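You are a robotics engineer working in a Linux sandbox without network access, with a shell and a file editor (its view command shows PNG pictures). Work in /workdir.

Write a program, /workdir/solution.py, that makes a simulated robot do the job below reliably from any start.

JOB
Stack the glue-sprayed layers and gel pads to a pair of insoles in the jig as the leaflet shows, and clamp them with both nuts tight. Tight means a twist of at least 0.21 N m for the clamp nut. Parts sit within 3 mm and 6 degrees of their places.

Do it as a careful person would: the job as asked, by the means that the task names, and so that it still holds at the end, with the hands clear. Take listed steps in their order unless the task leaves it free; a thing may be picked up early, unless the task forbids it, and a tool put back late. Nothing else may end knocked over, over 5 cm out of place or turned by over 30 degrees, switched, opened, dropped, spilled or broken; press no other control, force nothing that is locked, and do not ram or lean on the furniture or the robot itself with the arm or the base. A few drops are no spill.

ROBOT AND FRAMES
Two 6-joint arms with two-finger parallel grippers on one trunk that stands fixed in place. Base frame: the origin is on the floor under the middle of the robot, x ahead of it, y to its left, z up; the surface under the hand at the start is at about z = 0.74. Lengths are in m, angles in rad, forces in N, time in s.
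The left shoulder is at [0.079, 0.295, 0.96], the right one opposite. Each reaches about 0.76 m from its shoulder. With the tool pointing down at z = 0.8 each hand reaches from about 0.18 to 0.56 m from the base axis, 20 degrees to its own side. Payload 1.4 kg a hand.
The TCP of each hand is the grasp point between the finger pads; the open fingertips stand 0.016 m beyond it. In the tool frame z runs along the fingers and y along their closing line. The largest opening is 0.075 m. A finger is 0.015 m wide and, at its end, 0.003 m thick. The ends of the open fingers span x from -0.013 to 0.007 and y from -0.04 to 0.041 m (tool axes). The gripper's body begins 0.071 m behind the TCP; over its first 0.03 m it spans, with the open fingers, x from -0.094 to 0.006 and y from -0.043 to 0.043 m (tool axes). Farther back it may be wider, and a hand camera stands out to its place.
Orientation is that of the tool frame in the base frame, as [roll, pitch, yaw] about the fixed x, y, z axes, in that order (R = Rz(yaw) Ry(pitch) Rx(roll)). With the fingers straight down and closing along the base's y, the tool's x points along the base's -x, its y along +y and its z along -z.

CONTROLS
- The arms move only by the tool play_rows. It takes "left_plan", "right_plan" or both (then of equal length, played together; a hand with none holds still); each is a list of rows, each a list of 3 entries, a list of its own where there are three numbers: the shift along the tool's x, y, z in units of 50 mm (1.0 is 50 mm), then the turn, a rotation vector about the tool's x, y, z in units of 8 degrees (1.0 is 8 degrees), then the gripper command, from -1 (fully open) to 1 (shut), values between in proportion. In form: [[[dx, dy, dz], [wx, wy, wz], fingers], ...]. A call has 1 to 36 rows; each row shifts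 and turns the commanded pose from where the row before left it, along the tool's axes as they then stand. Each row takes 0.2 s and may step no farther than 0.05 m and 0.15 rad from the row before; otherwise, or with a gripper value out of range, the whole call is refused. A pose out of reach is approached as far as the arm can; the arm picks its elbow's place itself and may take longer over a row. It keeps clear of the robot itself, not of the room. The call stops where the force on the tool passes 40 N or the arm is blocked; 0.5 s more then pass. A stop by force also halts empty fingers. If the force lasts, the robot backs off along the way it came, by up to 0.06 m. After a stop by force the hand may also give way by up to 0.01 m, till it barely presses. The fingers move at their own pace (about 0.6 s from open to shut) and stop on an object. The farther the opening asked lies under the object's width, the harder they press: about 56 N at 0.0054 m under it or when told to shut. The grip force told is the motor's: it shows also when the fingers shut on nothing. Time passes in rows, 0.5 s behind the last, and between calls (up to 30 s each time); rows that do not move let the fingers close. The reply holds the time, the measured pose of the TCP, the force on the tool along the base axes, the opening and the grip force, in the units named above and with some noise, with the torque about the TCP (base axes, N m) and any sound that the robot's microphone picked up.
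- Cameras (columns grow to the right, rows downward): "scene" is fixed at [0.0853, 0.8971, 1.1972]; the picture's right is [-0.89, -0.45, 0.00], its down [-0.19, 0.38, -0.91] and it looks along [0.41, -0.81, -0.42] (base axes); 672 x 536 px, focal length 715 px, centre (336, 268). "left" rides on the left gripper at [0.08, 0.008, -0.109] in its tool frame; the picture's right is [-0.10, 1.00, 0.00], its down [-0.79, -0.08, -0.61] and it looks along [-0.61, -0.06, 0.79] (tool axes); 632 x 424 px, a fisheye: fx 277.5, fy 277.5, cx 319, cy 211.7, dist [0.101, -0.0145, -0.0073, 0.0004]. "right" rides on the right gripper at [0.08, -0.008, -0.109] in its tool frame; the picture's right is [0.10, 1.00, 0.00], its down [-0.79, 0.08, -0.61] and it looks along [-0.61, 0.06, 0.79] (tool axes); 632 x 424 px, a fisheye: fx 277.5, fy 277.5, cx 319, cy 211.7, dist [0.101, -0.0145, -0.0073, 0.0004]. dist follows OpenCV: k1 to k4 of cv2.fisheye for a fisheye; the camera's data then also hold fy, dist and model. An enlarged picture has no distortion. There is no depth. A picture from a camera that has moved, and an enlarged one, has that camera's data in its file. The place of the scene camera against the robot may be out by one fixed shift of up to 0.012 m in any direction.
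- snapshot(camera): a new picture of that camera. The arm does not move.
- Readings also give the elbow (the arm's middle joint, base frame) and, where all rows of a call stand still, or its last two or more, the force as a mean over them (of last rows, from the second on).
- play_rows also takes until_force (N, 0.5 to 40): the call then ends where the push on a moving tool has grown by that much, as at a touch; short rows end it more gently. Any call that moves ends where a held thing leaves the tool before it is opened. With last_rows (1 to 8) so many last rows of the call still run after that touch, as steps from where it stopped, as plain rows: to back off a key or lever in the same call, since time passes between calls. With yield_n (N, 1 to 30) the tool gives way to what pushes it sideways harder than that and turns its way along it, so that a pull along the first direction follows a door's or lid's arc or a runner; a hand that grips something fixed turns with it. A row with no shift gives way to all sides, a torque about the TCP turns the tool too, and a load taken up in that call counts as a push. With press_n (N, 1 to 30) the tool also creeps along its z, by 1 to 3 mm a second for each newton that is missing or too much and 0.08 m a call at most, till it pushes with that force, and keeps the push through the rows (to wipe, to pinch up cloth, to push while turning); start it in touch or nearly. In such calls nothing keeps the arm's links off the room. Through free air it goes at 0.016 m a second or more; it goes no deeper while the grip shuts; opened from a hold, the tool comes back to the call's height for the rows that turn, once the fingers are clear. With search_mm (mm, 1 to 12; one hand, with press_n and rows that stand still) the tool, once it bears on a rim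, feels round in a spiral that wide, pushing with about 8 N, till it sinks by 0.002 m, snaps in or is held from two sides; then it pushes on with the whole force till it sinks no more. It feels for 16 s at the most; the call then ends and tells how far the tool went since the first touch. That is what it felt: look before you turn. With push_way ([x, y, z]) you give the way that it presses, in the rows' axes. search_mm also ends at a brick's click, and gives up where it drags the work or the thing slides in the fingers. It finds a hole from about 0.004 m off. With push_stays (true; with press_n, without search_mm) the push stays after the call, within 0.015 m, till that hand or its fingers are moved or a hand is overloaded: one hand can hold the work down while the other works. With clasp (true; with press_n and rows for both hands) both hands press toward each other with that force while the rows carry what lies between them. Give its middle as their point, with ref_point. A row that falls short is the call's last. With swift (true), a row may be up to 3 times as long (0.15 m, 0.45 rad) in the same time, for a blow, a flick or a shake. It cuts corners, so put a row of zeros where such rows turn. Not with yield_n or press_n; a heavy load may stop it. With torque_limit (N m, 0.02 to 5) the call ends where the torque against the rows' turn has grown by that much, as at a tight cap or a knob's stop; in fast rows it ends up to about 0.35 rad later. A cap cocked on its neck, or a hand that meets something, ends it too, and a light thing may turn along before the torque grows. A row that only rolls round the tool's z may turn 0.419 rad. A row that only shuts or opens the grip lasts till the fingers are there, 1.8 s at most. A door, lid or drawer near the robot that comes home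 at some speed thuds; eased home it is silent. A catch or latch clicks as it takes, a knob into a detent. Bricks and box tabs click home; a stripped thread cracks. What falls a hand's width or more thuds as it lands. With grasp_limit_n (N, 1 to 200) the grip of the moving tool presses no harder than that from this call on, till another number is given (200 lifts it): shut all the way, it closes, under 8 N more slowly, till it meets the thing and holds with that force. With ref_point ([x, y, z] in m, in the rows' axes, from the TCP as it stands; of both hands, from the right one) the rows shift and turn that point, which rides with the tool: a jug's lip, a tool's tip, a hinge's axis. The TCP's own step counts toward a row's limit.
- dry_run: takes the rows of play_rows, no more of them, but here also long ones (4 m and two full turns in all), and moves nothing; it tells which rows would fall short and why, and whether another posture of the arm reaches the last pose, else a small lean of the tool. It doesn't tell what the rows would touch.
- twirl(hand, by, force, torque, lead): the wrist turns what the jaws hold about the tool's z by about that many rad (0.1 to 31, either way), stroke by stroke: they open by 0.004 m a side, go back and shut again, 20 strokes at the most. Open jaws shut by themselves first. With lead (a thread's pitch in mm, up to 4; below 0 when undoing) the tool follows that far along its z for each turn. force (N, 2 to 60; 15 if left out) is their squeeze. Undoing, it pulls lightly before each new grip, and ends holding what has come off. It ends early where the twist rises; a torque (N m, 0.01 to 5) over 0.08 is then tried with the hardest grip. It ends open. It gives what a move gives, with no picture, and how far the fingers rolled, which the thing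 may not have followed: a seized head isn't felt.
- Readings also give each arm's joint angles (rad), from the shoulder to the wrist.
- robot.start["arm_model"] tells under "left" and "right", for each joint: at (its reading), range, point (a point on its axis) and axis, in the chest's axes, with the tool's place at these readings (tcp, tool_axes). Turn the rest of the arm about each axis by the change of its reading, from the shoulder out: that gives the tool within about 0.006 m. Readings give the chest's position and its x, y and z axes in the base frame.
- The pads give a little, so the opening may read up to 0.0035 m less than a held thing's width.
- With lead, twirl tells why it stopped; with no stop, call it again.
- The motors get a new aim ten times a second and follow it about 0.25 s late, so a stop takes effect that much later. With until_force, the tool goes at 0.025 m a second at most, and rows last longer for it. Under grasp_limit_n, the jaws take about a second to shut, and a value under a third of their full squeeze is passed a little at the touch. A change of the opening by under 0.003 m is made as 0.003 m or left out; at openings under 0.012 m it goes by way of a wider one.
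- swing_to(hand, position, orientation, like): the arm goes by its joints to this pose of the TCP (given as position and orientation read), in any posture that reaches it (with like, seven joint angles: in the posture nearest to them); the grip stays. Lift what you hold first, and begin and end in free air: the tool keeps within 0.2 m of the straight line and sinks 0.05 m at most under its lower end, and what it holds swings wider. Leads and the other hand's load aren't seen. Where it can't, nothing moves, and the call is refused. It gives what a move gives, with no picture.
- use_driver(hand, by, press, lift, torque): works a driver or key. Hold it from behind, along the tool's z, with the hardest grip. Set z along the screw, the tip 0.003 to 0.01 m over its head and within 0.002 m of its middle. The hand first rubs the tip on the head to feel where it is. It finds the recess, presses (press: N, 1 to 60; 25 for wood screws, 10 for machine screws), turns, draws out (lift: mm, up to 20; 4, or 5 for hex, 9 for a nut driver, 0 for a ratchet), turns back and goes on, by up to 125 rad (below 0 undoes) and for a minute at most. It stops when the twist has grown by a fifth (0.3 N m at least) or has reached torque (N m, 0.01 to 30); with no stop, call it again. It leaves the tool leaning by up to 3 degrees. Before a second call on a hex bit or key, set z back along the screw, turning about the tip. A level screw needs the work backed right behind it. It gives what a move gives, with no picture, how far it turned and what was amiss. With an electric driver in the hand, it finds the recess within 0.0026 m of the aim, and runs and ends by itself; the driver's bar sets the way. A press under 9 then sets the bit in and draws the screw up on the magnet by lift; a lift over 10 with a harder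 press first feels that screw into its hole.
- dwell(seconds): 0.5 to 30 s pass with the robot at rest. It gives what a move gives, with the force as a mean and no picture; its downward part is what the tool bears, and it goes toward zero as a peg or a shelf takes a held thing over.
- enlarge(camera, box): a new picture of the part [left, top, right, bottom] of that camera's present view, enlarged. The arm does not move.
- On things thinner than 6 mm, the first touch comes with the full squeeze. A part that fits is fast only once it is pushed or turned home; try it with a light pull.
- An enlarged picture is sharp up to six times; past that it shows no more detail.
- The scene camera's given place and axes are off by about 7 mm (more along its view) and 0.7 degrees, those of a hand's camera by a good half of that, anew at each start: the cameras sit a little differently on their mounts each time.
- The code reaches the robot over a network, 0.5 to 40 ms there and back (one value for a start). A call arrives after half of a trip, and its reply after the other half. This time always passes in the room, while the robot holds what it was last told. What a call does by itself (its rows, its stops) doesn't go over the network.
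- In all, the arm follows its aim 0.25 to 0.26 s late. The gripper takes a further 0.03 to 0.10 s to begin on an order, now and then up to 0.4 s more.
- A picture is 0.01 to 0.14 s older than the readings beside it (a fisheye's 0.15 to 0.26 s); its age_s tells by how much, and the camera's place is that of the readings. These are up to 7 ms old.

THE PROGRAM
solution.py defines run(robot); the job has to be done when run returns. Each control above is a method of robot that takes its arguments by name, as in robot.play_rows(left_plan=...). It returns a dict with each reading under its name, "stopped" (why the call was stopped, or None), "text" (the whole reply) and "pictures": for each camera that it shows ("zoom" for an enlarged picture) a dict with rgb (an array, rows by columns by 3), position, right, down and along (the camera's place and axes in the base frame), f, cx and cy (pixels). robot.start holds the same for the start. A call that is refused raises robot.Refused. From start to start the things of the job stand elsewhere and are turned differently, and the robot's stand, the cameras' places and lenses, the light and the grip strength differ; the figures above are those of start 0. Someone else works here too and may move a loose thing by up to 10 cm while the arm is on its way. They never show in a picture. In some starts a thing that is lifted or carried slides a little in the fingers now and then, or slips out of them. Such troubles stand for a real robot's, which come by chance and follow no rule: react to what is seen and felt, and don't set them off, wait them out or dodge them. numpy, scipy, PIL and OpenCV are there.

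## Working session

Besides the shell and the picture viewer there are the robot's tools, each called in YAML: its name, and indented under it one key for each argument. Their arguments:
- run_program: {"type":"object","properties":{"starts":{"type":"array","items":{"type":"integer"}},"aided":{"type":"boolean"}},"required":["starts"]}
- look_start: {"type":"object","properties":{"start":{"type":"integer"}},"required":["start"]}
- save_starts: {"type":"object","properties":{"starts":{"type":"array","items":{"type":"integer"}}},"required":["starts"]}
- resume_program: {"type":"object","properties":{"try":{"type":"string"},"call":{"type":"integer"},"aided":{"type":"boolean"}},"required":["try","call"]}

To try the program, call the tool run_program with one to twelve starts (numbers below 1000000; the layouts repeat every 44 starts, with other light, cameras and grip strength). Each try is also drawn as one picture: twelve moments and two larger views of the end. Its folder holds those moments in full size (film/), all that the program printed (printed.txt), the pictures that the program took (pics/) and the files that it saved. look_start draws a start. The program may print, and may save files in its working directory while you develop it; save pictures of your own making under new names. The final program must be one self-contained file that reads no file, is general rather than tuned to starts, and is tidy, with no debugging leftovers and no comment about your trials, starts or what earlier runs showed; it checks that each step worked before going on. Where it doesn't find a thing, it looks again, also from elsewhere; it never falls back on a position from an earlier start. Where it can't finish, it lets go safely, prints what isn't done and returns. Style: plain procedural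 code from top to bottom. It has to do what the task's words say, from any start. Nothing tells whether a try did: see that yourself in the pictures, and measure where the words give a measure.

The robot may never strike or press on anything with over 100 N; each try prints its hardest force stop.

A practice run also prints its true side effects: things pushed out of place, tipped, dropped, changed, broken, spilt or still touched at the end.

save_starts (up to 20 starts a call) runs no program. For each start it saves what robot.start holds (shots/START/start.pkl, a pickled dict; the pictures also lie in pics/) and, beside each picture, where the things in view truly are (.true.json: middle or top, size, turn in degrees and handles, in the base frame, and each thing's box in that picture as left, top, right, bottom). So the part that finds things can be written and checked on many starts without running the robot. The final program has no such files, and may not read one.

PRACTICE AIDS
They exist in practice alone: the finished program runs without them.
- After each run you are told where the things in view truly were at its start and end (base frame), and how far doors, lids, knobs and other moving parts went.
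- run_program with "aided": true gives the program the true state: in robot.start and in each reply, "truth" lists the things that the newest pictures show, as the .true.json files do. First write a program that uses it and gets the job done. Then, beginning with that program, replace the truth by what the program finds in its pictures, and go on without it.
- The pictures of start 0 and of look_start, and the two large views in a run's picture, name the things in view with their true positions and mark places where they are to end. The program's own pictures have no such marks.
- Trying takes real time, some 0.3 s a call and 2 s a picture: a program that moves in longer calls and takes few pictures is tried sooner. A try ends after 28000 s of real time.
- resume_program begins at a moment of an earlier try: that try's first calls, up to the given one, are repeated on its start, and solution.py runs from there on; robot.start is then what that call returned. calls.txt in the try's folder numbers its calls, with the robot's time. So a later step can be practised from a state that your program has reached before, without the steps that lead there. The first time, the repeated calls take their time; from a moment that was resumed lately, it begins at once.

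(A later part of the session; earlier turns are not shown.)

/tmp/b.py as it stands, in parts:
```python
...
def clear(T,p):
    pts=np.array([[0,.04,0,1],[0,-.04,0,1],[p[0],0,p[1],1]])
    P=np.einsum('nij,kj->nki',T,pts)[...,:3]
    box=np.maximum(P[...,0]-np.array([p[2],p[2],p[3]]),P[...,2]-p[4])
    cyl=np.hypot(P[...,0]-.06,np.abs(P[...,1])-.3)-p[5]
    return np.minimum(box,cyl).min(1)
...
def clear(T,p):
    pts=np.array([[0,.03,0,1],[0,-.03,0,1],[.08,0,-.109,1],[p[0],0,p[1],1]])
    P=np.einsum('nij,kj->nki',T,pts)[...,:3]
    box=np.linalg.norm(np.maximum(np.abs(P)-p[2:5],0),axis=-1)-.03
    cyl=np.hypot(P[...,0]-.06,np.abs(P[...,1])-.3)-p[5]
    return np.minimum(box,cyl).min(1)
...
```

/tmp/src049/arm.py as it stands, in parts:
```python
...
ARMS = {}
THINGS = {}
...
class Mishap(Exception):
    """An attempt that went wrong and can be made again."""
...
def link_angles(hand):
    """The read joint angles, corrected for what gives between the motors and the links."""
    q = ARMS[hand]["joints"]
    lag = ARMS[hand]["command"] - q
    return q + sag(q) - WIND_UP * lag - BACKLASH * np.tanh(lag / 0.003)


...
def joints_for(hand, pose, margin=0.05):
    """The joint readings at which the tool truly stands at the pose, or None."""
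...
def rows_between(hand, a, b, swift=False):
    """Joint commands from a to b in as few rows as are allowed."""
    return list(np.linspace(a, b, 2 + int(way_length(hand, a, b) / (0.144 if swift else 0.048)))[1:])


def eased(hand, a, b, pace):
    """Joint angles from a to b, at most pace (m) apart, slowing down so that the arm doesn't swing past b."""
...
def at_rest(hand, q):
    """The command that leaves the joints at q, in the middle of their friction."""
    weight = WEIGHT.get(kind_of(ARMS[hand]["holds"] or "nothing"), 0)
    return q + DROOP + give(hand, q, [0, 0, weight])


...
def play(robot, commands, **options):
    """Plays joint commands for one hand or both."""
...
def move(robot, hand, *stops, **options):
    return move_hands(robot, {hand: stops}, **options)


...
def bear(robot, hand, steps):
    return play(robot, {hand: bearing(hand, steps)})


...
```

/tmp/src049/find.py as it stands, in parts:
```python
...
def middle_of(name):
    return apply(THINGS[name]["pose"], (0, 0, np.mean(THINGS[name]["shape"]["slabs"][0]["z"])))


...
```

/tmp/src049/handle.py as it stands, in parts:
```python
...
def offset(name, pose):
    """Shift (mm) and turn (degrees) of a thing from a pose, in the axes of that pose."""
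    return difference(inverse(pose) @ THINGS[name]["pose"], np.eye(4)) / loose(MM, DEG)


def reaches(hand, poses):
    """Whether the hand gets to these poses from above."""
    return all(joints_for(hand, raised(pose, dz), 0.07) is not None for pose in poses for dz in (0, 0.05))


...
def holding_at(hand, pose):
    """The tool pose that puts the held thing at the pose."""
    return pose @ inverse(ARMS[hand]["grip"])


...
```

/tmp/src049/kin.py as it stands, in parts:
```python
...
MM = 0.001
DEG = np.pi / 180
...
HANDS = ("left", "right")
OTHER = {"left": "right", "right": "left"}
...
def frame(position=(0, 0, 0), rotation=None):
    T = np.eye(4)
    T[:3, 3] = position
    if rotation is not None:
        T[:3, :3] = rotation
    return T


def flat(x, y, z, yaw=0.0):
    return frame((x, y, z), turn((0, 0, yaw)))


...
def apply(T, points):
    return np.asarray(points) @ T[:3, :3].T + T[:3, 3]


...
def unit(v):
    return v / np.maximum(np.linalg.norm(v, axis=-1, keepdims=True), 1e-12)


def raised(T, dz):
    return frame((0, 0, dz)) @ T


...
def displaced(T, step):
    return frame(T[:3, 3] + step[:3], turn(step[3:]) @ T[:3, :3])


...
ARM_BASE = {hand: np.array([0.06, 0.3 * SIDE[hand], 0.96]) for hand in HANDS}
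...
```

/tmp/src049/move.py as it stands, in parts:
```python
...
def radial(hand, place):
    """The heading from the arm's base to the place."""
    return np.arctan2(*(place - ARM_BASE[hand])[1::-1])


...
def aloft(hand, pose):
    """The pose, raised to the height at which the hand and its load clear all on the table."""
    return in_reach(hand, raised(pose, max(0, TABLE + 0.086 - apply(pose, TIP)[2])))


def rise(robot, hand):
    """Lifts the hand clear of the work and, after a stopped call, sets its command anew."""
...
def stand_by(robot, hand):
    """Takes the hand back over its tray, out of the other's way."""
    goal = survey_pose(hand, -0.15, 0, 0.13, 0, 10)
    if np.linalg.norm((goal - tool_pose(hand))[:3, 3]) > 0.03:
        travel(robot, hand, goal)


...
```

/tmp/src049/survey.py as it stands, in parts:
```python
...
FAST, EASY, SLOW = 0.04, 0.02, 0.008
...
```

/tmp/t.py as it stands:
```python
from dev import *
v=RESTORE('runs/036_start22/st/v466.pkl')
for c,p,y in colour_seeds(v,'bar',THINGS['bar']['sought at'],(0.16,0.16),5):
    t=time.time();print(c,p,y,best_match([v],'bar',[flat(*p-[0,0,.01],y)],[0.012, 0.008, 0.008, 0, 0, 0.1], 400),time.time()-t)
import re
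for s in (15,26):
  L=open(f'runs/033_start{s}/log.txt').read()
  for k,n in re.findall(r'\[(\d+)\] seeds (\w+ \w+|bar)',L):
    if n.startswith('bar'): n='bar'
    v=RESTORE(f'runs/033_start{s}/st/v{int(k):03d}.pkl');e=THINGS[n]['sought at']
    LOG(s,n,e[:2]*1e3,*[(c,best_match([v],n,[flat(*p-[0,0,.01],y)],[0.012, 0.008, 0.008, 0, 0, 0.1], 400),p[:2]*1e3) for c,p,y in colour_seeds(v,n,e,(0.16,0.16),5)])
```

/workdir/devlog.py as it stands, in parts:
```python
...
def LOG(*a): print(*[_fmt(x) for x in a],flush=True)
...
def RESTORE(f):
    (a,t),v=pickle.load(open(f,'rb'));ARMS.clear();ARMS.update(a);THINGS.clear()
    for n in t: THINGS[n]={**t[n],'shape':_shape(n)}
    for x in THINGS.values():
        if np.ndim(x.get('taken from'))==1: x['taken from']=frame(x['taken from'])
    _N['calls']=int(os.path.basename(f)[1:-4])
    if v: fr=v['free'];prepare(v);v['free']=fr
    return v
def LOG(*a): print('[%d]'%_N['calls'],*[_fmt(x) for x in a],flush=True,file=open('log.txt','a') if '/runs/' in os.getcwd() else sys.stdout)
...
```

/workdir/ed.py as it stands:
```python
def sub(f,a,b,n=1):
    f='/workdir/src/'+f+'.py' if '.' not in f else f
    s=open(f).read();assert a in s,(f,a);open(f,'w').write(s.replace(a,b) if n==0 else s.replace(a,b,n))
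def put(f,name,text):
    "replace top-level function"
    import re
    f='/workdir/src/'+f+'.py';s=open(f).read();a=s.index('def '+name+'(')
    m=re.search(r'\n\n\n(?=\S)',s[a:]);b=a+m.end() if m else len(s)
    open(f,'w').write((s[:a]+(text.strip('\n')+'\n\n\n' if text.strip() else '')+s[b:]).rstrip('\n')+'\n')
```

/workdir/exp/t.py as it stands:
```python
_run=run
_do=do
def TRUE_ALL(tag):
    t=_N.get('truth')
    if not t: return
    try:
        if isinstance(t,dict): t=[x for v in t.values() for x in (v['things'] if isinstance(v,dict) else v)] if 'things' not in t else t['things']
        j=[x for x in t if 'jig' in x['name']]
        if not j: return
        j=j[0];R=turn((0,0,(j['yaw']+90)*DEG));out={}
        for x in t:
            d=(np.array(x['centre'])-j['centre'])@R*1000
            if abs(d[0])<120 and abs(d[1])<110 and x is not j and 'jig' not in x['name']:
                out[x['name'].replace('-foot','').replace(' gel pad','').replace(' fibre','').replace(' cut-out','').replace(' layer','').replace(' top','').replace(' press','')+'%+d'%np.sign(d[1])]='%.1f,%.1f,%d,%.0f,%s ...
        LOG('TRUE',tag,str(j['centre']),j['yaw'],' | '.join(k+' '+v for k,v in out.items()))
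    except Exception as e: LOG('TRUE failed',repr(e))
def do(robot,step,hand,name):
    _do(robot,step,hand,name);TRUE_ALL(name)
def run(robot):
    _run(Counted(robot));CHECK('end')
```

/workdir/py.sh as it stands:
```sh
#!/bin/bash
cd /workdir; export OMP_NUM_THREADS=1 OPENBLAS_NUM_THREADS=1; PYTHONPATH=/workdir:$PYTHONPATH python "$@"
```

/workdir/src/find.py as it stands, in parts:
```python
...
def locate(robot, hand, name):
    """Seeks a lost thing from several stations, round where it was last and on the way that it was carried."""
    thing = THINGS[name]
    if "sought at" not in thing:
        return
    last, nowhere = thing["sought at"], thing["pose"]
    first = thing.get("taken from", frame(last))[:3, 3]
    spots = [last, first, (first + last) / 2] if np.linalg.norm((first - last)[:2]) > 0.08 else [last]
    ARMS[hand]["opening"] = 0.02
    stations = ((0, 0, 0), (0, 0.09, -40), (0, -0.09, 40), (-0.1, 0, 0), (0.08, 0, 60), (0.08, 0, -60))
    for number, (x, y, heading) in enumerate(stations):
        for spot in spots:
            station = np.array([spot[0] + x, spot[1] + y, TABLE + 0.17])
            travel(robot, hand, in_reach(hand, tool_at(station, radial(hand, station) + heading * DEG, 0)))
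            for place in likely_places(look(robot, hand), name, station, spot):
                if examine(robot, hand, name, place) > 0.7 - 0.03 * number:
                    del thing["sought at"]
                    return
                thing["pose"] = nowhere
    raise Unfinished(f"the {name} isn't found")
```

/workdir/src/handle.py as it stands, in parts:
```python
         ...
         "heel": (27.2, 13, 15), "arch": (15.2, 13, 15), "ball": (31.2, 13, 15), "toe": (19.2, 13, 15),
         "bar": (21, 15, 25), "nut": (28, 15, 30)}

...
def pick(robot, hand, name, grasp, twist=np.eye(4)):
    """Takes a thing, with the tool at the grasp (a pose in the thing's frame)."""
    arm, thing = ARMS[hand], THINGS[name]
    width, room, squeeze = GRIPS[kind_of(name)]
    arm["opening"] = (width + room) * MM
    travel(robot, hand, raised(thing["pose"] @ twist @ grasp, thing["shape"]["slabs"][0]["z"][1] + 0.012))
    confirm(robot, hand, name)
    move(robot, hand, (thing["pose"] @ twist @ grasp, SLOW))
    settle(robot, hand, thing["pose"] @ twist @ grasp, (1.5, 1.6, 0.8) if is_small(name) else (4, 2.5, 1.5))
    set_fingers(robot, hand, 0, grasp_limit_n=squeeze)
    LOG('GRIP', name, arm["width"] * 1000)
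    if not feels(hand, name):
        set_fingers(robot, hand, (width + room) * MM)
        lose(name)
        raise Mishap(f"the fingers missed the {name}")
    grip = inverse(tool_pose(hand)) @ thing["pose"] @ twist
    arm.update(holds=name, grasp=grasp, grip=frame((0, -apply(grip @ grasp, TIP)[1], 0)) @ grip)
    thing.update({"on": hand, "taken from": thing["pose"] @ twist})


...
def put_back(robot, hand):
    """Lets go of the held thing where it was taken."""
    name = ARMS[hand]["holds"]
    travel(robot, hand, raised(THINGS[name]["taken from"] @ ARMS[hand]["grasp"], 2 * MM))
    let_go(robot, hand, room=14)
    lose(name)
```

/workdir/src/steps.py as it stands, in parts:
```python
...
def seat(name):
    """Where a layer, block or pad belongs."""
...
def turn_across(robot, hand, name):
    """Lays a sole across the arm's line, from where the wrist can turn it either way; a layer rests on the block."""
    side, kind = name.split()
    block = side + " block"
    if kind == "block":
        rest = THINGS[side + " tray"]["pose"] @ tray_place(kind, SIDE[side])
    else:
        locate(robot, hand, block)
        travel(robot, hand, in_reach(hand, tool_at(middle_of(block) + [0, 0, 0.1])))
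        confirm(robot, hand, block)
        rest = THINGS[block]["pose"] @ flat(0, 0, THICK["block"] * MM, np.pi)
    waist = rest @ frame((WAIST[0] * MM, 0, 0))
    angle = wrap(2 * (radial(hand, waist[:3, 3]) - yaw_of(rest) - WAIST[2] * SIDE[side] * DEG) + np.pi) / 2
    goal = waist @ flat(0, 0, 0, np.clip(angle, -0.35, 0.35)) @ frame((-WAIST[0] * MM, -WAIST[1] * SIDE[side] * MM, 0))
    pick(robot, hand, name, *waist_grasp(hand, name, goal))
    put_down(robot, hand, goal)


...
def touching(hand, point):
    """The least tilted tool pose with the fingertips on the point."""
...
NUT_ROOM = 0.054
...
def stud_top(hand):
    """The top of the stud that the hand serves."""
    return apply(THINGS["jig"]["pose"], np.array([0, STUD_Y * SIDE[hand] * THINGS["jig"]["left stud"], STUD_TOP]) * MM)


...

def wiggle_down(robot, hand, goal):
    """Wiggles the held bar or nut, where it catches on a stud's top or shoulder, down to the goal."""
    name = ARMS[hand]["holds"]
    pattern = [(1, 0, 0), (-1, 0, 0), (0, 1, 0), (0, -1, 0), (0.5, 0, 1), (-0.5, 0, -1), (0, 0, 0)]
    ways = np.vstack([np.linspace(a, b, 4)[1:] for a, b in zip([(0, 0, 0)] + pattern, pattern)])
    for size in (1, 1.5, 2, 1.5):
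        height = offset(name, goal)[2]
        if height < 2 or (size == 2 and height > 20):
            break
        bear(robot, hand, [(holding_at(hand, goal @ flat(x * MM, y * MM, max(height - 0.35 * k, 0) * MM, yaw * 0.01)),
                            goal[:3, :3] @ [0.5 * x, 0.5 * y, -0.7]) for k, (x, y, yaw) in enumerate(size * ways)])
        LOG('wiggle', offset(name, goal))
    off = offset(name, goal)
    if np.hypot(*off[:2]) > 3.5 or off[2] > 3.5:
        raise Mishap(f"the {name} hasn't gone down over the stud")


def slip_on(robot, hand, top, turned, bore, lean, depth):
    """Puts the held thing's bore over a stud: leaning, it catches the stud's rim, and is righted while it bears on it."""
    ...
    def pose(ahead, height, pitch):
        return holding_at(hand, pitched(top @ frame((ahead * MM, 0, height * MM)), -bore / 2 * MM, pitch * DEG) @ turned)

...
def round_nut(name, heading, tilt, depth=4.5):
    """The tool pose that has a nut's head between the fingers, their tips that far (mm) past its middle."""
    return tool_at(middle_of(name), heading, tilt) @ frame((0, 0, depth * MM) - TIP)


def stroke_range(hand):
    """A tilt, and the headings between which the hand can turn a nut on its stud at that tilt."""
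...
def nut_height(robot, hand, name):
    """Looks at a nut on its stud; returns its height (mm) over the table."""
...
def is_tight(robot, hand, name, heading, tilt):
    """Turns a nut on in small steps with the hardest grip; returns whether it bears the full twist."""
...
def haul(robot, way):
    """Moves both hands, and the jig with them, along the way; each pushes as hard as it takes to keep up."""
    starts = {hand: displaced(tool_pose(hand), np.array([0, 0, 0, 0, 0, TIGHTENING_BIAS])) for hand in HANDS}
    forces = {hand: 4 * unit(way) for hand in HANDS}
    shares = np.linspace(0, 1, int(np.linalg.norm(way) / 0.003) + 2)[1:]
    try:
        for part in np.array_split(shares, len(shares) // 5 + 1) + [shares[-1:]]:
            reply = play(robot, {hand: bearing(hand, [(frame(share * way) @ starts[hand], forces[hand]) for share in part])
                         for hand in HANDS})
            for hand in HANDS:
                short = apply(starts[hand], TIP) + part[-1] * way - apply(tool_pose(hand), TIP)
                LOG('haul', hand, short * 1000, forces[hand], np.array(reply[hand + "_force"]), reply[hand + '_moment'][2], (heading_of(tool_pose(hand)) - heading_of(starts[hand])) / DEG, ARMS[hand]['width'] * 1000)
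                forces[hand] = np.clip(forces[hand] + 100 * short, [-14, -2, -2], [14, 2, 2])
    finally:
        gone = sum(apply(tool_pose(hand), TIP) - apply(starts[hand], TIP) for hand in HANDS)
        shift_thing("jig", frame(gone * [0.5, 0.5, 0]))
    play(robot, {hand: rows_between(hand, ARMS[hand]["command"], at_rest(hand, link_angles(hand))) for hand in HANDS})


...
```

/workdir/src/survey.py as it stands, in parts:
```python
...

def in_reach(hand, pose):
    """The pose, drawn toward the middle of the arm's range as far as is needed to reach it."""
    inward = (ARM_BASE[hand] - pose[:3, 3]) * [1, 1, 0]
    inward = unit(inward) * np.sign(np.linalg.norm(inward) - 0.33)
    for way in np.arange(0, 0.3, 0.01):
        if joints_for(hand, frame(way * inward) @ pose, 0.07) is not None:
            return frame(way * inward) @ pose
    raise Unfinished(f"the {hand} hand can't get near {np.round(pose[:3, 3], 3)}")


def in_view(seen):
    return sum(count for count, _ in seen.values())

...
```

View /workdir/pics/a.png

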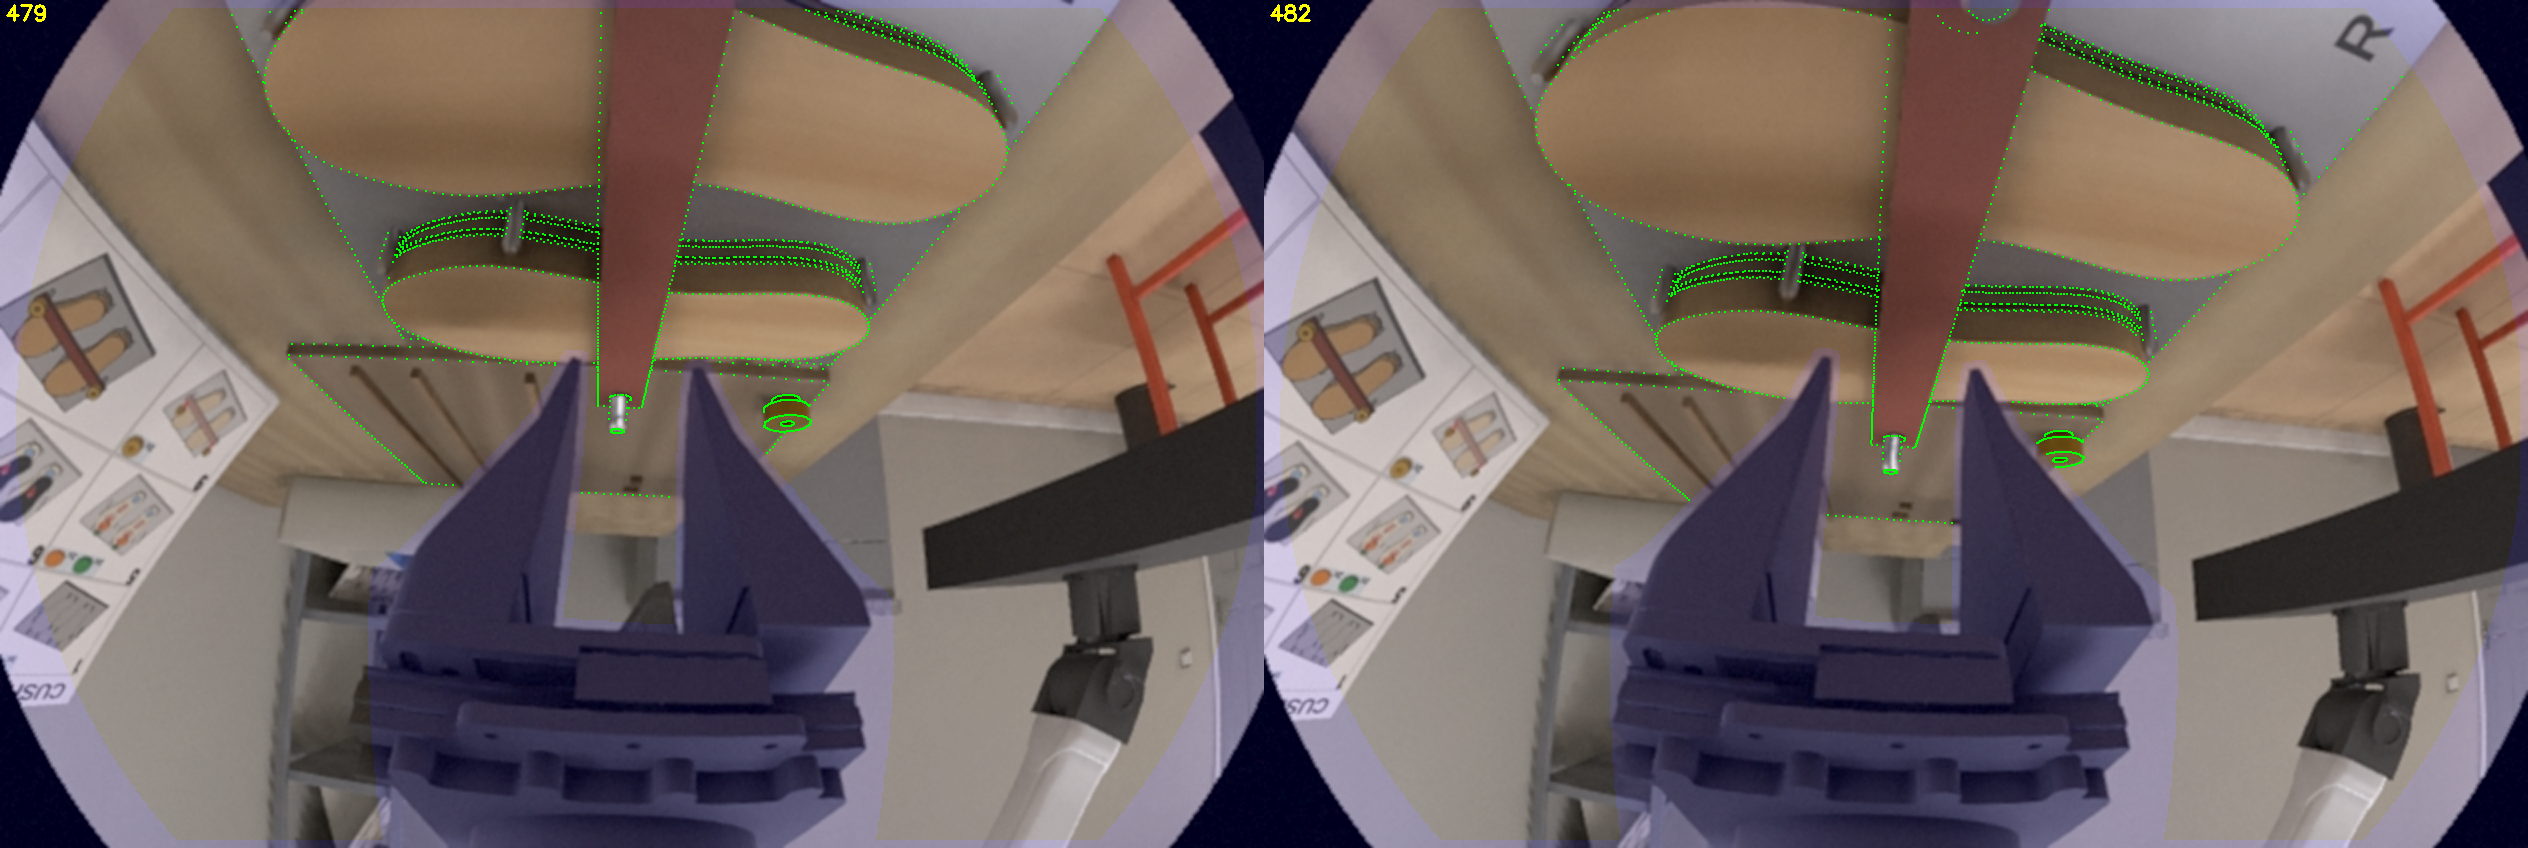

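```bash
cd /workdir; r=runs/049_start55; awk -F'[][]' '$2>=596 && $2<=640' $r/log.txt | grep -vE "TRUE" | cut -c1-200; for s in 47 49 62 71; do echo == $s; grep -B7 -A3 "nut hasn't gone" runs/049_start$s/log.txt | cut -c1-160 | head -24; done
```

```text
[596] GRIP right nut 27.30
[599] look right [-1.5 -2.2 0.2 -3.8 4.1 -3.6] Lboard:111/0.77 Lfoam:107/0.54 Lcover:111/0.90 Lblock:171/0.98 Rtray:48/0.96 Rboard:115/0.76 Rcover:119/0.92 Rblock:177/0.95 jig:374/0.68 bar:194/0.77 Rn
[599] LOAD right nut 88/0.78 [-0.5 0.1 -0.5 0.0 0.6 0.0] 27.30
[601] look right [-1.3 -2.3 0.1 -3.8 5.7 -1.3] Lboard:107/0.78 Lfoam:106/0.56 Lcover:110/0.89 Lblock:169/0.99 Rtray:47/0.96 Rboard:114/0.72 Rcover:117/0.93 Rblock:176/0.95 jig:367/0.69 bar:176/0.78 Rn
[601] LOAD right nut 89/0.88 [-0.4 0.1 -0.8 0.0 0.5 0.0] 27.30
[604] settled 3 [-1.0 1.0 -0.1]
[605] slip [-3.5 1.1 -0.9 -0.1 -15.8 -0.2]
[606] slip [0.8 0.7 -3.1 0.2 -15.9 -0.0]
[607] slip [5.0 -1.4 -7.8 0.2 -0.7 -0.3]
[608] slip [5.3 -1.1 -8.4 0.1 -0.8 -0.2]
[608] MISHAP the right nut hasn't gone down over the stud
[609] nut lean left 0.00
[612] look right [2.3 0.1 0.7 -1.0 -2.2 -3.3] Lboard:29/0.90 Lfoam:76/0.47 Lcover:98/0.77 Lblock:129/0.92 Rtray:138/1.00 Rboard:139/0.94 Rfoam:131/0.73 Rcover:127/0.94 Rblock:212/0.91 jig:320/0.64 Rnu
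[612] LOAD right nut 89/0.97 [-0.1 0.1 -1.3 0.0 1.0 0.0] 27.30
[613] PUT right nut [0.8 2.4 0.0 -0.2 -0.2 -0.1]
[616] look right [1.8 -0.3 -1.3 1.4 -2.8 -3.8] Lboard:55/0.96 Lfoam:89/0.46 Lcover:106/0.78 Lblock:138/0.96 Rtray:126/1.00 Rboard:138/0.91 Rfoam:133/0.72 Rcover:125/0.95 Rblock:210/0.94 jig:318/0.58 R
[616] STOOD right nut 134/0.99 [0.1 1.6 -0.0]
[619] look right [0.5 -1.0 0.7 -0.9 -0.0 -2.3] Lboard:56/0.84 Lfoam:108/0.53 Lcover:135/0.79 Lblock:215/0.87 Rtray:134/0.99 Rboard:92/0.92 Rfoam:89/0.96 Rcover:88/0.99 Rblock:142/0.96 jig:286/0.57 Lnu
[619] BEFORE right nut 133/1.00
[621] settled 1 [-1.2 1.0 -0.2]
[622] GRIP right nut 29.00
[625] look right [-1.9 -2.3 0.2 -5.0 4.3 0.3] Lboard:112/0.86 Lfoam:110/0.47 Lcover:112/0.88 Lblock:176/0.99 Rtray:47/0.96 Rboard:115/0.76 Rcover:119/0.92 Rblock:188/0.93 jig:387/0.70 bar:163/0.75 Rnu
[625] LOAD right nut 93/0.83 [-0.7 0.1 0.4 -0.0 1.2 0.0] 29.00
[627] look right [-1.4 -1.8 -0.1 -3.3 5.7 -0.3] Lboard:109/0.79 Lfoam:111/0.61 Lcover:113/0.93 Lblock:173/0.98 Rtray:46/0.96 Rboard:113/0.78 Rcover:114/0.97 Rblock:176/0.95 jig:369/0.71 bar:123/0.63 R
[627] LOAD right nut 94/0.90 [-0.7 -0.0 0.3 -0.0 0.5 0.0] 29.00
[630] settled 3 [0.5 -0.1 -2.0]
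[631] slip [-3.1 0.8 -1.0 0.0 -15.9 0.0]
[632] slip [1.0 0.3 -2.8 0.1 -15.7 -0.1]
[633] slip [5.3 -1.0 -7.4 0.1 -0.6 -0.2]
[634] slip [6.4 -0.9 -8.3 -0.0 -1.0 -0.0]
[634] MISHAP the right nut hasn't gone down over the stud
[635] nut lean left 0.00
[638] look right [2.2 -0.2 0.5 -1.5 -1.9 -2.4] Lboard:32/0.97 Lcover:99/0.76 Lblock:129/0.95 Rtray:136/1.00 Rboard:139/0.91 Rfoam:130/0.72 Rcover:126/0.94 Rblock:211/0.91 jig:318/0.63 Rnut:95/0.93 ODD
[638] LOAD right nut 95/0.93 [-1.2 0.1 0.8 -0.0 0.3 0.0] 29.00
[639] PUT right nut [2.0 2.6 0.5 0.1 -0.6 -0.3]
== 47
[487] look left [0.2 -0.2 0.6 3.3 10.7 -3.5] Ltray:100/0.90 Lfoam:55/0.56 Lcover:37/0.70 Lblock:137/0.80 Rboard:95/0.76 Rcover:91/0.67 Rblock:157/0.89 jig:179/0
[487] LOAD left nut 94/0.95 [-0.8 0.1 0.9 -0.0 -0.8 0.0] 28.90
[489] settled 2 [0.4 -0.9 -0.2]
[490] slip [-3.7 0.3 -1.0 0.2 -16.0 -0.1]
[491] slip [2.5 -0.2 -0.6 -0.3 -16.3 0.2]
[492] slip [4.4 -1.3 -8.1 -0.0 -0.9 0.0]
[493] slip [3.9 -0.9 -8.0 -0.2 -0.8 0.1]
[493] MISHAP the left nut hasn't gone down over the stud
[494] nut lean left 0.00
[497] look left [-0.5 1.0 1.7 -1.4 -0.1 1.2] Ltray:141/0.89 Lboard:137/0.85 Lfoam:128/0.52 Lcover:128/0.88 Lblock:208/0.67 Rboard:44/0.91 Rfoam:89/0.55 Rcover:1
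[497] LOAD left nut 93/1.00 [-0.7 -0.0 0.9 -0.0 -0.3 0.0] 28.90
== 49
[620] slip [1.8 -1.6 2.5 -0.2 -16.6 -0.1]
[621] slip [2.7 -1.7 0.9 -0.1 -0.5 -0.1]
[622] slip [2.5 -1.9 0.8 -0.2 -0.6 -0.1]
[623] wiggle [0.8 -0.8 8.9 -0.2 -0.4 -0.2]
[624] wiggle [-0.3 -0.5 8.9 0.1 -0.1 -0.1]
[625] wiggle [-0.6 -1.0 9.0 -0.3 -0.2 -0.1]
[626] wiggle [-1.1 1.0 9.1 0.2 -0.0 -0.3]
[626] MISHAP the right nut hasn't gone down over the stud
[627] nut lean left 0.00
[630] look right [0.9 -0.1 0.2 -0.9 -0.1 1.3] Lboard:14/0.71 Lfoam:32/0.91 Lcover:43/0.86 Lblock:78/0.86 Rtray:138/0.97 Rboard:122/0.90 Rcover:134/0.81 Rblock:1
[630] LOAD right nut 90/0.98 [-0.5 0.1 0.8 -0.0 -0.1 0.0] 27.40
== 62
[659] look right [-2.1 -2.5 1.2 -0.1 -2.1 -3.5] Lboard:37/0.95 Lcover:78/0.99 Lblock:145/0.98 Rtray:58/1.00 Rboard:107/0.62 Rfoam:108/0.76 Rcover:108/0.83 Rbloc
[659] LOAD right nut 112/0.80 [0.3 0.1 -0.5 0.0 -0.2 -0.0] 28.80
[662] settled 3 [0.4 1.2 0.2]
[663] slip [-4.8 1.5 0.6 0.2 -16.0 0.1]
[664] slip [-1.7 -1.4 -5.7 -0.1 -15.6 -0.0]
[665] slip [-3.5 -0.7 -6.6 0.0 0.9 -0.8]
[666] slip [-4.2 -0.2 -6.6 -0.0 1.0 -0.8]
[666] MISHAP the right nut hasn't gone down over the stud
[667] nut lean left 0.00
[670] look right [-3.3 -0.3 2.0 -0.2 -1.7 -1.6] Lfoam:13/0.92 Lcover:25/0.96 Lblock:80/0.90 Rtray:153/0.97 Rboard:118/0.82 Rfoam:110/0.78 Rcover:114/0.91 Rblock
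[670] LOAD right nut 107/0.90 [-0.8 -0.2 0.6 0.0 -1.4 -0.0] 27.40
--
[689] look right [-1.4 -3.3 1.4 0.8 -1.2 -3.1] Lboard:48/0.90 Lfoam:81/0.44 Lcover:88/1.00 Lblock:159/0.99 Rtray:59/1.00 Rboard:108/0.64 Rfoam:105/0.77 Rcover:1
[689] LOAD right nut 107/0.88 [-0.0 -0.2 -0.6 0.0 -0.7 -0.0] 27.40
[689] settled 0 [0.1 0.2 1.2]
[690] slip [-4.1 0.1 0.1 0.1 -16.1 0.0]
[691] slip [-0.8 -1.5 -5.3 -0.2 -15.7 -0.0]
[692] slip [-2.6 -0.7 -6.8 0.1 0.8 -0.2]
[693] slip [-3.7 -0.4 -7.0 0.1 1.0 -0.2]
[693] MISHAP the right nut hasn't gone down over the stud
[694] nut lean left 0.00
[697] look right [-2.8 -0.5 1.7 0.5 -1.6 -1.4] Lcover:26/0.88 Lblock:80/0.85 Rtray:153/0.95 Rboard:117/0.84 Rfoam:110/0.78 Rcover:114/0.92 Rblock:155/0.79 jig:2
[697] LOAD right nut 104/0.93 [-0.5 -0.1 0.4 0.0 -2.0 -0.0] 27.40
== 71
[490] look left [0.8 -0.9 2.6 9.0 2.6 -2.7] Ltray:128/0.66 Lboard:86/0.65 Lcover:92/0.59 Lblock:159/0.94 Rboard:125/0.57 Rfoam:114/0.55 Rcover:112/0.89 Rblock:1
[490] LOAD left nut 93/0.78 [-0.5 -0.2 0.8 -0.0 -1.4 0.0] 28.20
[490] settled 0 [0.4 -0.1 2.3]
[491] slip [-5.8 0.1 -0.0 0.2 -16.0 -0.3]
[492] slip [1.9 -0.9 0.3 0.0 -16.5 -0.3]
[493] slip [4.1 -0.9 -5.2 -0.0 -0.8 -0.4]
[494] slip [3.7 -1.2 -7.7 -0.1 -0.6 -0.1]
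[494] MISHAP the left nut hasn't gone down over the stud
[495] nut lean left 0.00
[498] look left [-1.0 -1.6 1.7 -0.2 1.5 4.0] Ltray:135/0.90 Lboard:127/0.90 Lcover:122/0.84 Lblock:168/0.85 Rcover:53/0.72 Rblock:99/0.82 jig:265/0.60 bar:201/0
[498] LOAD left nut 90/0.99 [1.3 -0.0 0.3 -0.0 -1.7 0.0] 27.00
```

```bash
cd /workdir; cat src/kin.py | sed -n 1,139p; cat ed.py; grep -n 'opening"\]' src/*.py
```

```text
import time

import cv2
import numpy as np
from scipy.interpolate import CubicSpline
from scipy.spatial.transform import Rotation

MM = 0.001
DEG = np.pi / 180
SIDE = {"left": 1, "right": -1}
HANDS = ("left", "right")
OTHER = {"left": "right", "right": "left"}
RANDOM = np.random.default_rng(0)


# ---------------------------------------------------------------- frames

def turn(vector):
    return cv2.Rodrigues(np.asarray(vector, float))[0]


def turn_vector(matrix):
    return Rotation.from_matrix(matrix).as_rotvec()


def frame(position=(0, 0, 0), rotation=None):
    T = np.eye(4)
    T[:3, 3] = position
    if rotation is not None:
        T[:3, :3] = rotation
    return T


def flat(x, y, z, yaw=0.0):
    return frame((x, y, z), turn((0, 0, yaw)))


def inverse(T):
    return np.linalg.inv(T)


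def apply(T, points):
    return np.asarray(points) @ T[:3, :3].T + T[:3, 3]


def yaw_of(T):
    return np.arctan2(T[1, 0], T[0, 0])


def wrap(angle):
    return (angle + np.pi) % (2 * np.pi) - np.pi


def unit(v):
    return v / np.maximum(np.linalg.norm(v, axis=-1, keepdims=True), 1e-12)


def raised(T, dz):
    return frame((0, 0, dz)) @ T


def pointing(heading, tilt):
    """Tool axes with a level closing line and the fingers tilted from straight down toward the heading."""
    return turn((0, 0, heading)) @ turn((0, -tilt, 0)) @ np.diag([-1.0, 1.0, -1.0])


def difference(A, B):
    """Shift and turn (base axes) that lead from pose B to pose A."""
    return np.r_[A[:3, 3] - B[:3, 3], turn_vector(A[:3, :3] @ B[:3, :3].T)]


def displaced(T, step):
    return frame(T[:3, 3] + step[:3], turn(step[3:]) @ T[:3, :3])


def lever(offset):
    """Carries a small shift and turn over to a point at that offset."""
    return np.block([[np.eye(3), np.cross(offset, np.eye(3))], [np.zeros((3, 3)), np.eye(3)]])


# ---------------------------------------------------------------- kinematics

ARM_BASE = {hand: np.array([0.06, 0.3 * SIDE[hand], 0.96]) for hand in HANDS}
LINKS = np.array([[0.02, 0, 0], [0, 0, 0.264], [0.245, 0, 0.06], [0, 0, -0.074], [0, 0, 0], [-0.044, 0, -0.1663]])
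AXES = np.eye(3)[[2, 1, 1, 1, 0, 2]]
JOINT_LOW = np.array([-2.5, -1.535, -1.535, -3.106, -1.535, -2.059])
JOINT_HIGH = np.array([2.5, 2.059, 1.22, -0.035, 1.535, 2.059])
HAND_CORNERS = np.array([(0, 0.04, 0), (0, -0.04, 0), (0.08, 0, -0.109), (-0.08, 0.04, -0.085), (-0.08, -0.04, -0.085)])
TRUNK_CORNER = np.array([0.165, 0.42, 0.83])


def forward(hand, q):
    """Tool pose and Jacobian at the joint angles q."""
    R, p = np.eye(3), ARM_BASE[hand]
    points, axes = [], []
    for axis, angle, link in zip(AXES, q, LINKS):
        points.append(p)
        axes.append(R @ axis)
        R = R @ turn(axis * angle)
        p = p + R @ link
    axes = np.array(axes)
    return frame(p, R * [-1, 1, -1]), np.vstack([np.cross(axes, p - np.array(points)).T, axes.T])


def meets_trunk(hand, T, gap):
    corners = apply(T, HAND_CORNERS)
    return (np.linalg.norm(np.maximum(np.abs(corners) - TRUNK_CORNER, 0), axis=1).min() < 0.025 + gap
            or np.hypot(*(corners - ARM_BASE[hand]).T[:2]).min() < 0.09)


def solve_arm(hand, T, margin=0.03):
    """Joint angles for a tool pose, or None where it is not in reach with that margin (rad)."""
    R = T[:3, :3] * [-1, 1, -1]
    wrist = T[:3, 3] - R @ LINKS[5] - ARM_BASE[hand]
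    azimuth = np.arctan2(wrist[1], wrist[0])
    R = turn((0, 0, -azimuth)) @ R
    pitch, roll, spin = np.arctan2(R[0, 2], R[2, 2]), -np.arcsin(R[1, 2]), np.arctan2(R[1, 0], R[1, 1])
    out = np.hypot(wrist[0], wrist[1]) - LINKS[0, 0] - LINKS[3, 2] * np.sin(pitch)
    up = wrist[2] - LINKS[3, 2] * np.cos(pitch)
    upper, fore = LINKS[1, 2], np.linalg.norm(LINKS[2])
    cosine = (out ** 2 + up ** 2 - upper ** 2 - fore ** 2) / (2 * upper * fore)
    if abs(cosine) > np.cos(0.1 + 5 * margin) or meets_trunk(hand, T, margin / 4):
        return None
    bend = np.arccos(cosine)
    shoulder = np.arctan2(out, up) - np.arctan2(fore * np.sin(bend), upper + fore * cosine)
    elbow = bend - np.arctan2(LINKS[2, 0], LINKS[2, 2])
    q = np.array([azimuth, shoulder, elbow, pitch - shoulder - elbow, roll, spin])
    return q if np.all(q > JOINT_LOW + margin) and np.all(q < JOINT_HIGH - margin) else None


def read_joints(reply, hand):
    """Joint angles from a reply, refined with the tool's pose reading."""
    a, s = reply[hand + "_joint angles"], SIDE[hand]
    q = np.array([-s * a[0], a[1], a[3] - np.pi / 2, a[4] - np.pi / 2, s * (a[5] - np.pi / 2), s * a[6]])
    T, J = forward(hand, q)
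    read = frame(reply[hand + "_position"], Rotation.from_euler("xyz", reply[hand + "_orientation"]).as_matrix())
    weight = np.array([5, 5, 5, 1, 1, 1.0])
    A = J * weight[:, None]
    return q + np.linalg.solve(A.T @ A + np.eye(6), A.T @ (difference(read, T) * weight))
def sub(f,a,b,n=1):
    f='/workdir/src/'+f+'.py' if '.' not in f else f
    s=open(f).read();assert a in s,(f,a);open(f,'w').write(s.replace(a,b) if n==0 else s.replace(a,b,n))
def put(f,name,text):
    "replace top-level function"
    import re
    f='/workdir/src/'+f+'.py';s=open(f).read();a=s.index('def '+name+'(')
    m=re.search(r'\n\n\n(?=\S)',s[a:]);b=a+m.end() if m else len(s)
    open(f,'w').write((s[:a]+(text.strip('\n')+'\n\n\n' if text.strip() else '')+s[b:]).rstrip('\n')+'\n')
src/arm.py:206:        fingers = float(np.clip(1 - ARMS[hand]["opening"] / 0.0375, -1, 1))
src/find.py:193:    ARMS[hand]["opening"] = 0.02
src/handle.py:68:    arm["opening"] = (width + room) * MM
src/steps.py:174:    ARMS[hand]["opening"] = 0
src/steps.py:235:            ARMS[hand]["opening"] = 0.04
src/steps.py:465:        ARMS[hand]["opening"] = NUT_ROOM
src/steps.py:621:        ARMS[hand]["opening"] = opening
src/steps.py:654:        if not arm["holds"] and arm["opening"] == 0:
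src/survey.py:130:            ARMS[hand]["opening"] = 0.035
```

```bash
cd /workdir; cat > /tmp/e.py <<'E'
from ed import *
put('survey','in_reach','''
def in_reach(hand, pose):
    """The pose, drawn toward the middle of the arm's range, and then tilted outward, as far as is needed to reach it."""
    outward = (pose[:3, 3] - ARM_BASE[hand]) * [1, 1, 0]
    inward, axis = unit(outward) * np.sign(0.33 - np.linalg.norm(outward)), np.cross(unit(outward), (0, 0, 1))
    for tilt in np.arange(0, 40, 10) * DEG:
        for way in np.arange(0, 0.3, 0.01):
            near = displaced(pose, np.r_[way * inward, tilt * axis])
            if joints_for(hand, near, 0.07) is not None:
                return near
    raise Mishap(f"the {hand} hand can't get near {np.round(pose[:3, 3], 3)}")
''')
put('move','travel','''
def travel(robot, hand, goal, opening=None):
    """Goes up, across and down to the goal; a new opening is taken once the fingers are clear."""
    rise(robot, hand)
    if opening is not None:
        ARMS[hand]["opening"] = opening
    move(robot, hand, (aloft(hand, goal), FAST), (goal, EASY))
''')
sub('find','''    ARMS[hand]["opening"] = 0.02
''','')
sub('find','heading * DEG, 0)))\n','heading * DEG, 0)), 0.02)\n')
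sub('handle','''    arm["opening"] = (width + room) * MM
    travel(robot, hand, raised(thing["pose"] @ twist @ grasp, thing["shape"]["slabs"][0]["z"][1] + 0.012))
''','''    above = raised(thing["pose"] @ twist @ grasp, thing["shape"]["slabs"][0]["z"][1] + 0.012)
    travel(robot, hand, above, (width + room) * MM)
''')
sub('handle','''    thing.update({"on": hand, "taken from": thing["pose"] @ twist})
''','''    thing["on"] = hand
    if "taken from" not in thing or np.abs(offset(name, THINGS["jig"]["pose"])[:2]).max() > 115:
        thing["taken from"] = thing["pose"] @ twist
''')
sub('handle','"""Lets go of the held thing where it was taken."""','"""Lets go of the held thing where it last lay outside the jig."""')
sub('handle','"bar": (21, 15, 25)','"bar": (21, 15, 45)')
sub('steps','''            ARMS[hand]["opening"] = 0.04
            travel(robot, hand, touching(hand, apply(seat(name), (0, 0, 0.03))))
''','''            travel(robot, hand, touching(hand, apply(seat(name), (0, 0, 0.03))), 0.04)
''')
sub('steps','''        ARMS[hand]["opening"] = NUT_ROOM
        travel(robot, hand, raised(round_nut(name, (low + 2 * high) / 3, tilt), 0.02))
''','''        travel(robot, hand, raised(round_nut(name, (low + 2 * high) / 3, tilt), 0.02), NUT_ROOM)
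''')
sub('steps','''        ARMS[hand]["opening"] = opening
        travel(robot, hand, raised(jig["pose"] @ grasp, 0.025))
''','''        travel(robot, hand, raised(jig["pose"] @ grasp, 0.025), opening)
''')
put('steps','wiggle_down','''
def wiggle_down(robot, hand, goal):
    """Wiggles the held bar or nut, ever harder as long as it catches on a stud, down to the goal."""
    name = ARMS[hand]["holds"]
    pattern = [(1, 0, 0), (-1, 0, 0), (0, 1, 0), (0, -1, 0), (0.5, 0, 1), (-0.5, 0, -1), (0, 0, 0)]
    ways = np.vstack([np.linspace(a, b, 4)[1:] for a, b in zip([(0, 0, 0)] + pattern, pattern)])
    for size, push, sink in ((1, 0.5, 7), (1.5, 0.6, 5), (2, 0.9, 2), (2.5, 1.1, 2), (2.5, 1.4, 2)):
        height = offset(name, goal)[2]
        if height < 1 + size or (size == 2 and height > 20) or (size > 2 and name != "bar"):
            break
        heights = np.maximum(np.linspace(height, height - sink, len(ways)), 0)
        bear(robot, hand, [(holding_at(hand, goal @ flat(x * MM, y * MM, z * MM, yaw * 0.02 * push)),
                            goal[:3, :3] @ [push * x, push * y, -0.7]) for z, (x, y, yaw) in zip(heights, size * ways)])
        LOG('wiggle', offset(name, goal))
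    off = offset(name, goal)
    if np.hypot(*off[:2]) > 8 or off[2] > 3.5:
        raise Mishap(f"the {name} hasn't gone down over the stud")
''')
sub('steps','''    play(robot, {hand: rows_between(hand, ARMS[hand]["command"], at_rest(hand, link_angles(hand))) for hand in HANDS})
''','''    play(robot, {hand: eased(hand, ARMS[hand]["command"], at_rest(hand, link_angles(hand)), SLOW / 2) for hand in HANDS})
''')
E
PYTHONPATH=. python /tmp/e.py; cat exp/r.py; ls exp; cat build.py; grep -n "BOSS\|NUT_" src/shapes.py | head
```

```text
_run=run
def run(robot):
    _run(Counted(robot));CHECK('end')
b.py
n1.py
n2.py
n3.py
n4.py
n5.py
n6.py
n7.py
p1.py
p2.py
r.py
t.py
t2.py
import sys
src=''.join(open(f'/workdir/src/{f}.py').read() for f in open('/workdir/src/order.txt').read().split())
open('/workdir/solution.py','w').write(src+'\n\n'+open('/workdir/devlog.py').read()+''.join(open(f).read() for f in sys.argv[1:]))
compile(open('/workdir/solution.py').read(),'solution.py','exec')
20:NUT_WIDTH, NUT_HEIGHT, NUT_BORE, BOSS_WIDTH, BOSS_HEIGHT = 30, 16, 8.55, 18, 6
21:HEAD_MIDDLE = (NUT_HEIGHT + BOSS_HEIGHT) / 2 * MM
111:    head = NUT_WIDTH / 2 * np.column_stack([np.cos(angle), np.sin(angle)])
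112:    return shape([slab(head, BOSS_HEIGHT, NUT_HEIGHT, [oval(0, 0, NUT_BORE, NUT_BORE)], 1.2),
113:                  slab(oval(0, 0, BOSS_WIDTH, BOSS_WIDTH), 0, BOSS_HEIGHT + 3, step=1.2)])
```

```bash
cd /workdir; cat > /tmp/a.py <<'E'
from dev import *
for s in (12,20,46,49,56,62,71):
    f=sorted(glob.glob(f'runs/049_start{s}/st/c*.pkl'))[-1]
    RESTORE(f)
    for h in HANDS:
        try: print(s,h,stud_top(h),np.array(stroke_range(h))/DEG)
        except Exception as e: print(s,h,e)
E
./py.sh /tmp/a.py; grep TWISTS runs/049_start46/log.txt | tail -6; grep TWISTS runs/049_start12/log.txt | tail -4
```

```text
12 left [0.567 0.053 0.803] [ 44.   -86.03  33.97]
12 right [ 0.566 -0.153  0.803] [ 32.    -43.837  71.163]
20 left [0.443 0.018 0.803] [   8.    -131.408   58.592]
20 right [ 0.451 -0.188  0.803] [  0.    -79.001 110.999]
46 left [0.574 0.104 0.803] [ 40.    -80.871  39.129]
46 right [ 0.569 -0.102  0.803] [ 40.    -38.721  76.279]
49 left [0.596 0.13  0.803] [ 44.    -77.616  47.384]
49 right [ 0.604 -0.076  0.803] [ 36.    -32.619  82.381]
56 left [0.574 0.061 0.803] [ 36.    -79.916  30.084]
56 right [ 0.573 -0.145  0.803] [ 32.    -43.171  76.829]
62 left [0.636 0.073 0.803] [ 44.    -56.489  13.511]
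62 right [ 0.645 -0.133  0.803] [ 44.    -19.027  55.973]
71 left [0.57  0.011 0.803] [ 44.    -79.546  20.454]
71 right [ 0.573 -0.195  0.803] [ 32.   -53.43  71.57]
[680] TWISTS (0.26 0.51 0.55)
[703] TWISTS (0.20 0.45 0.63)
[718] TWISTS (0.23 0.42 0.68)
[710] TWISTS (0.21 0.37 0.60)
[732] TWISTS (0.13 0.45 0.66)
[747] TWISTS (0.17 0.40 0.59)
```

```bash
cd /workdir; cat exp/t.py > exp/t3.py; cat >> exp/t3.py <<'E'

_return_jig=return_jig
def return_jig(robot,home):
    was=THINGS['jig']['pose'][:3,3].copy()
    _return_jig(robot,home)
    if np.linalg.norm(was-THINGS['jig']['pose'][:3,3])<0.01: return
    for hand in HANDS:
        name=hand+' nut'
        try:
            stand_by(robot,OTHER[hand])
            h=radial(hand,middle_of(name))+0.15
            tilt=next(t for t in np.arange(0,48,2)*DEG if reaches(hand,[frame((0.006,0,0))@round_nut(name,x,t) for x in (h,h-0.6)]))
            travel(robot,hand,raised(round_nut(name,h,tilt),0.025),NUT_ROOM)
            nut_height(robot,hand,name)
            move(robot,hand,(round_nut(name,h,tilt),SLOW))
            LOG('AFTER',tilt/DEG,is_tight(robot,hand,name,h,tilt))
        except Exception as e: LOG('AFTER failed',repr(e))
E
python build.py exp/t3.py; cp -r src /tmp/src050
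```

```text
(no output)
```

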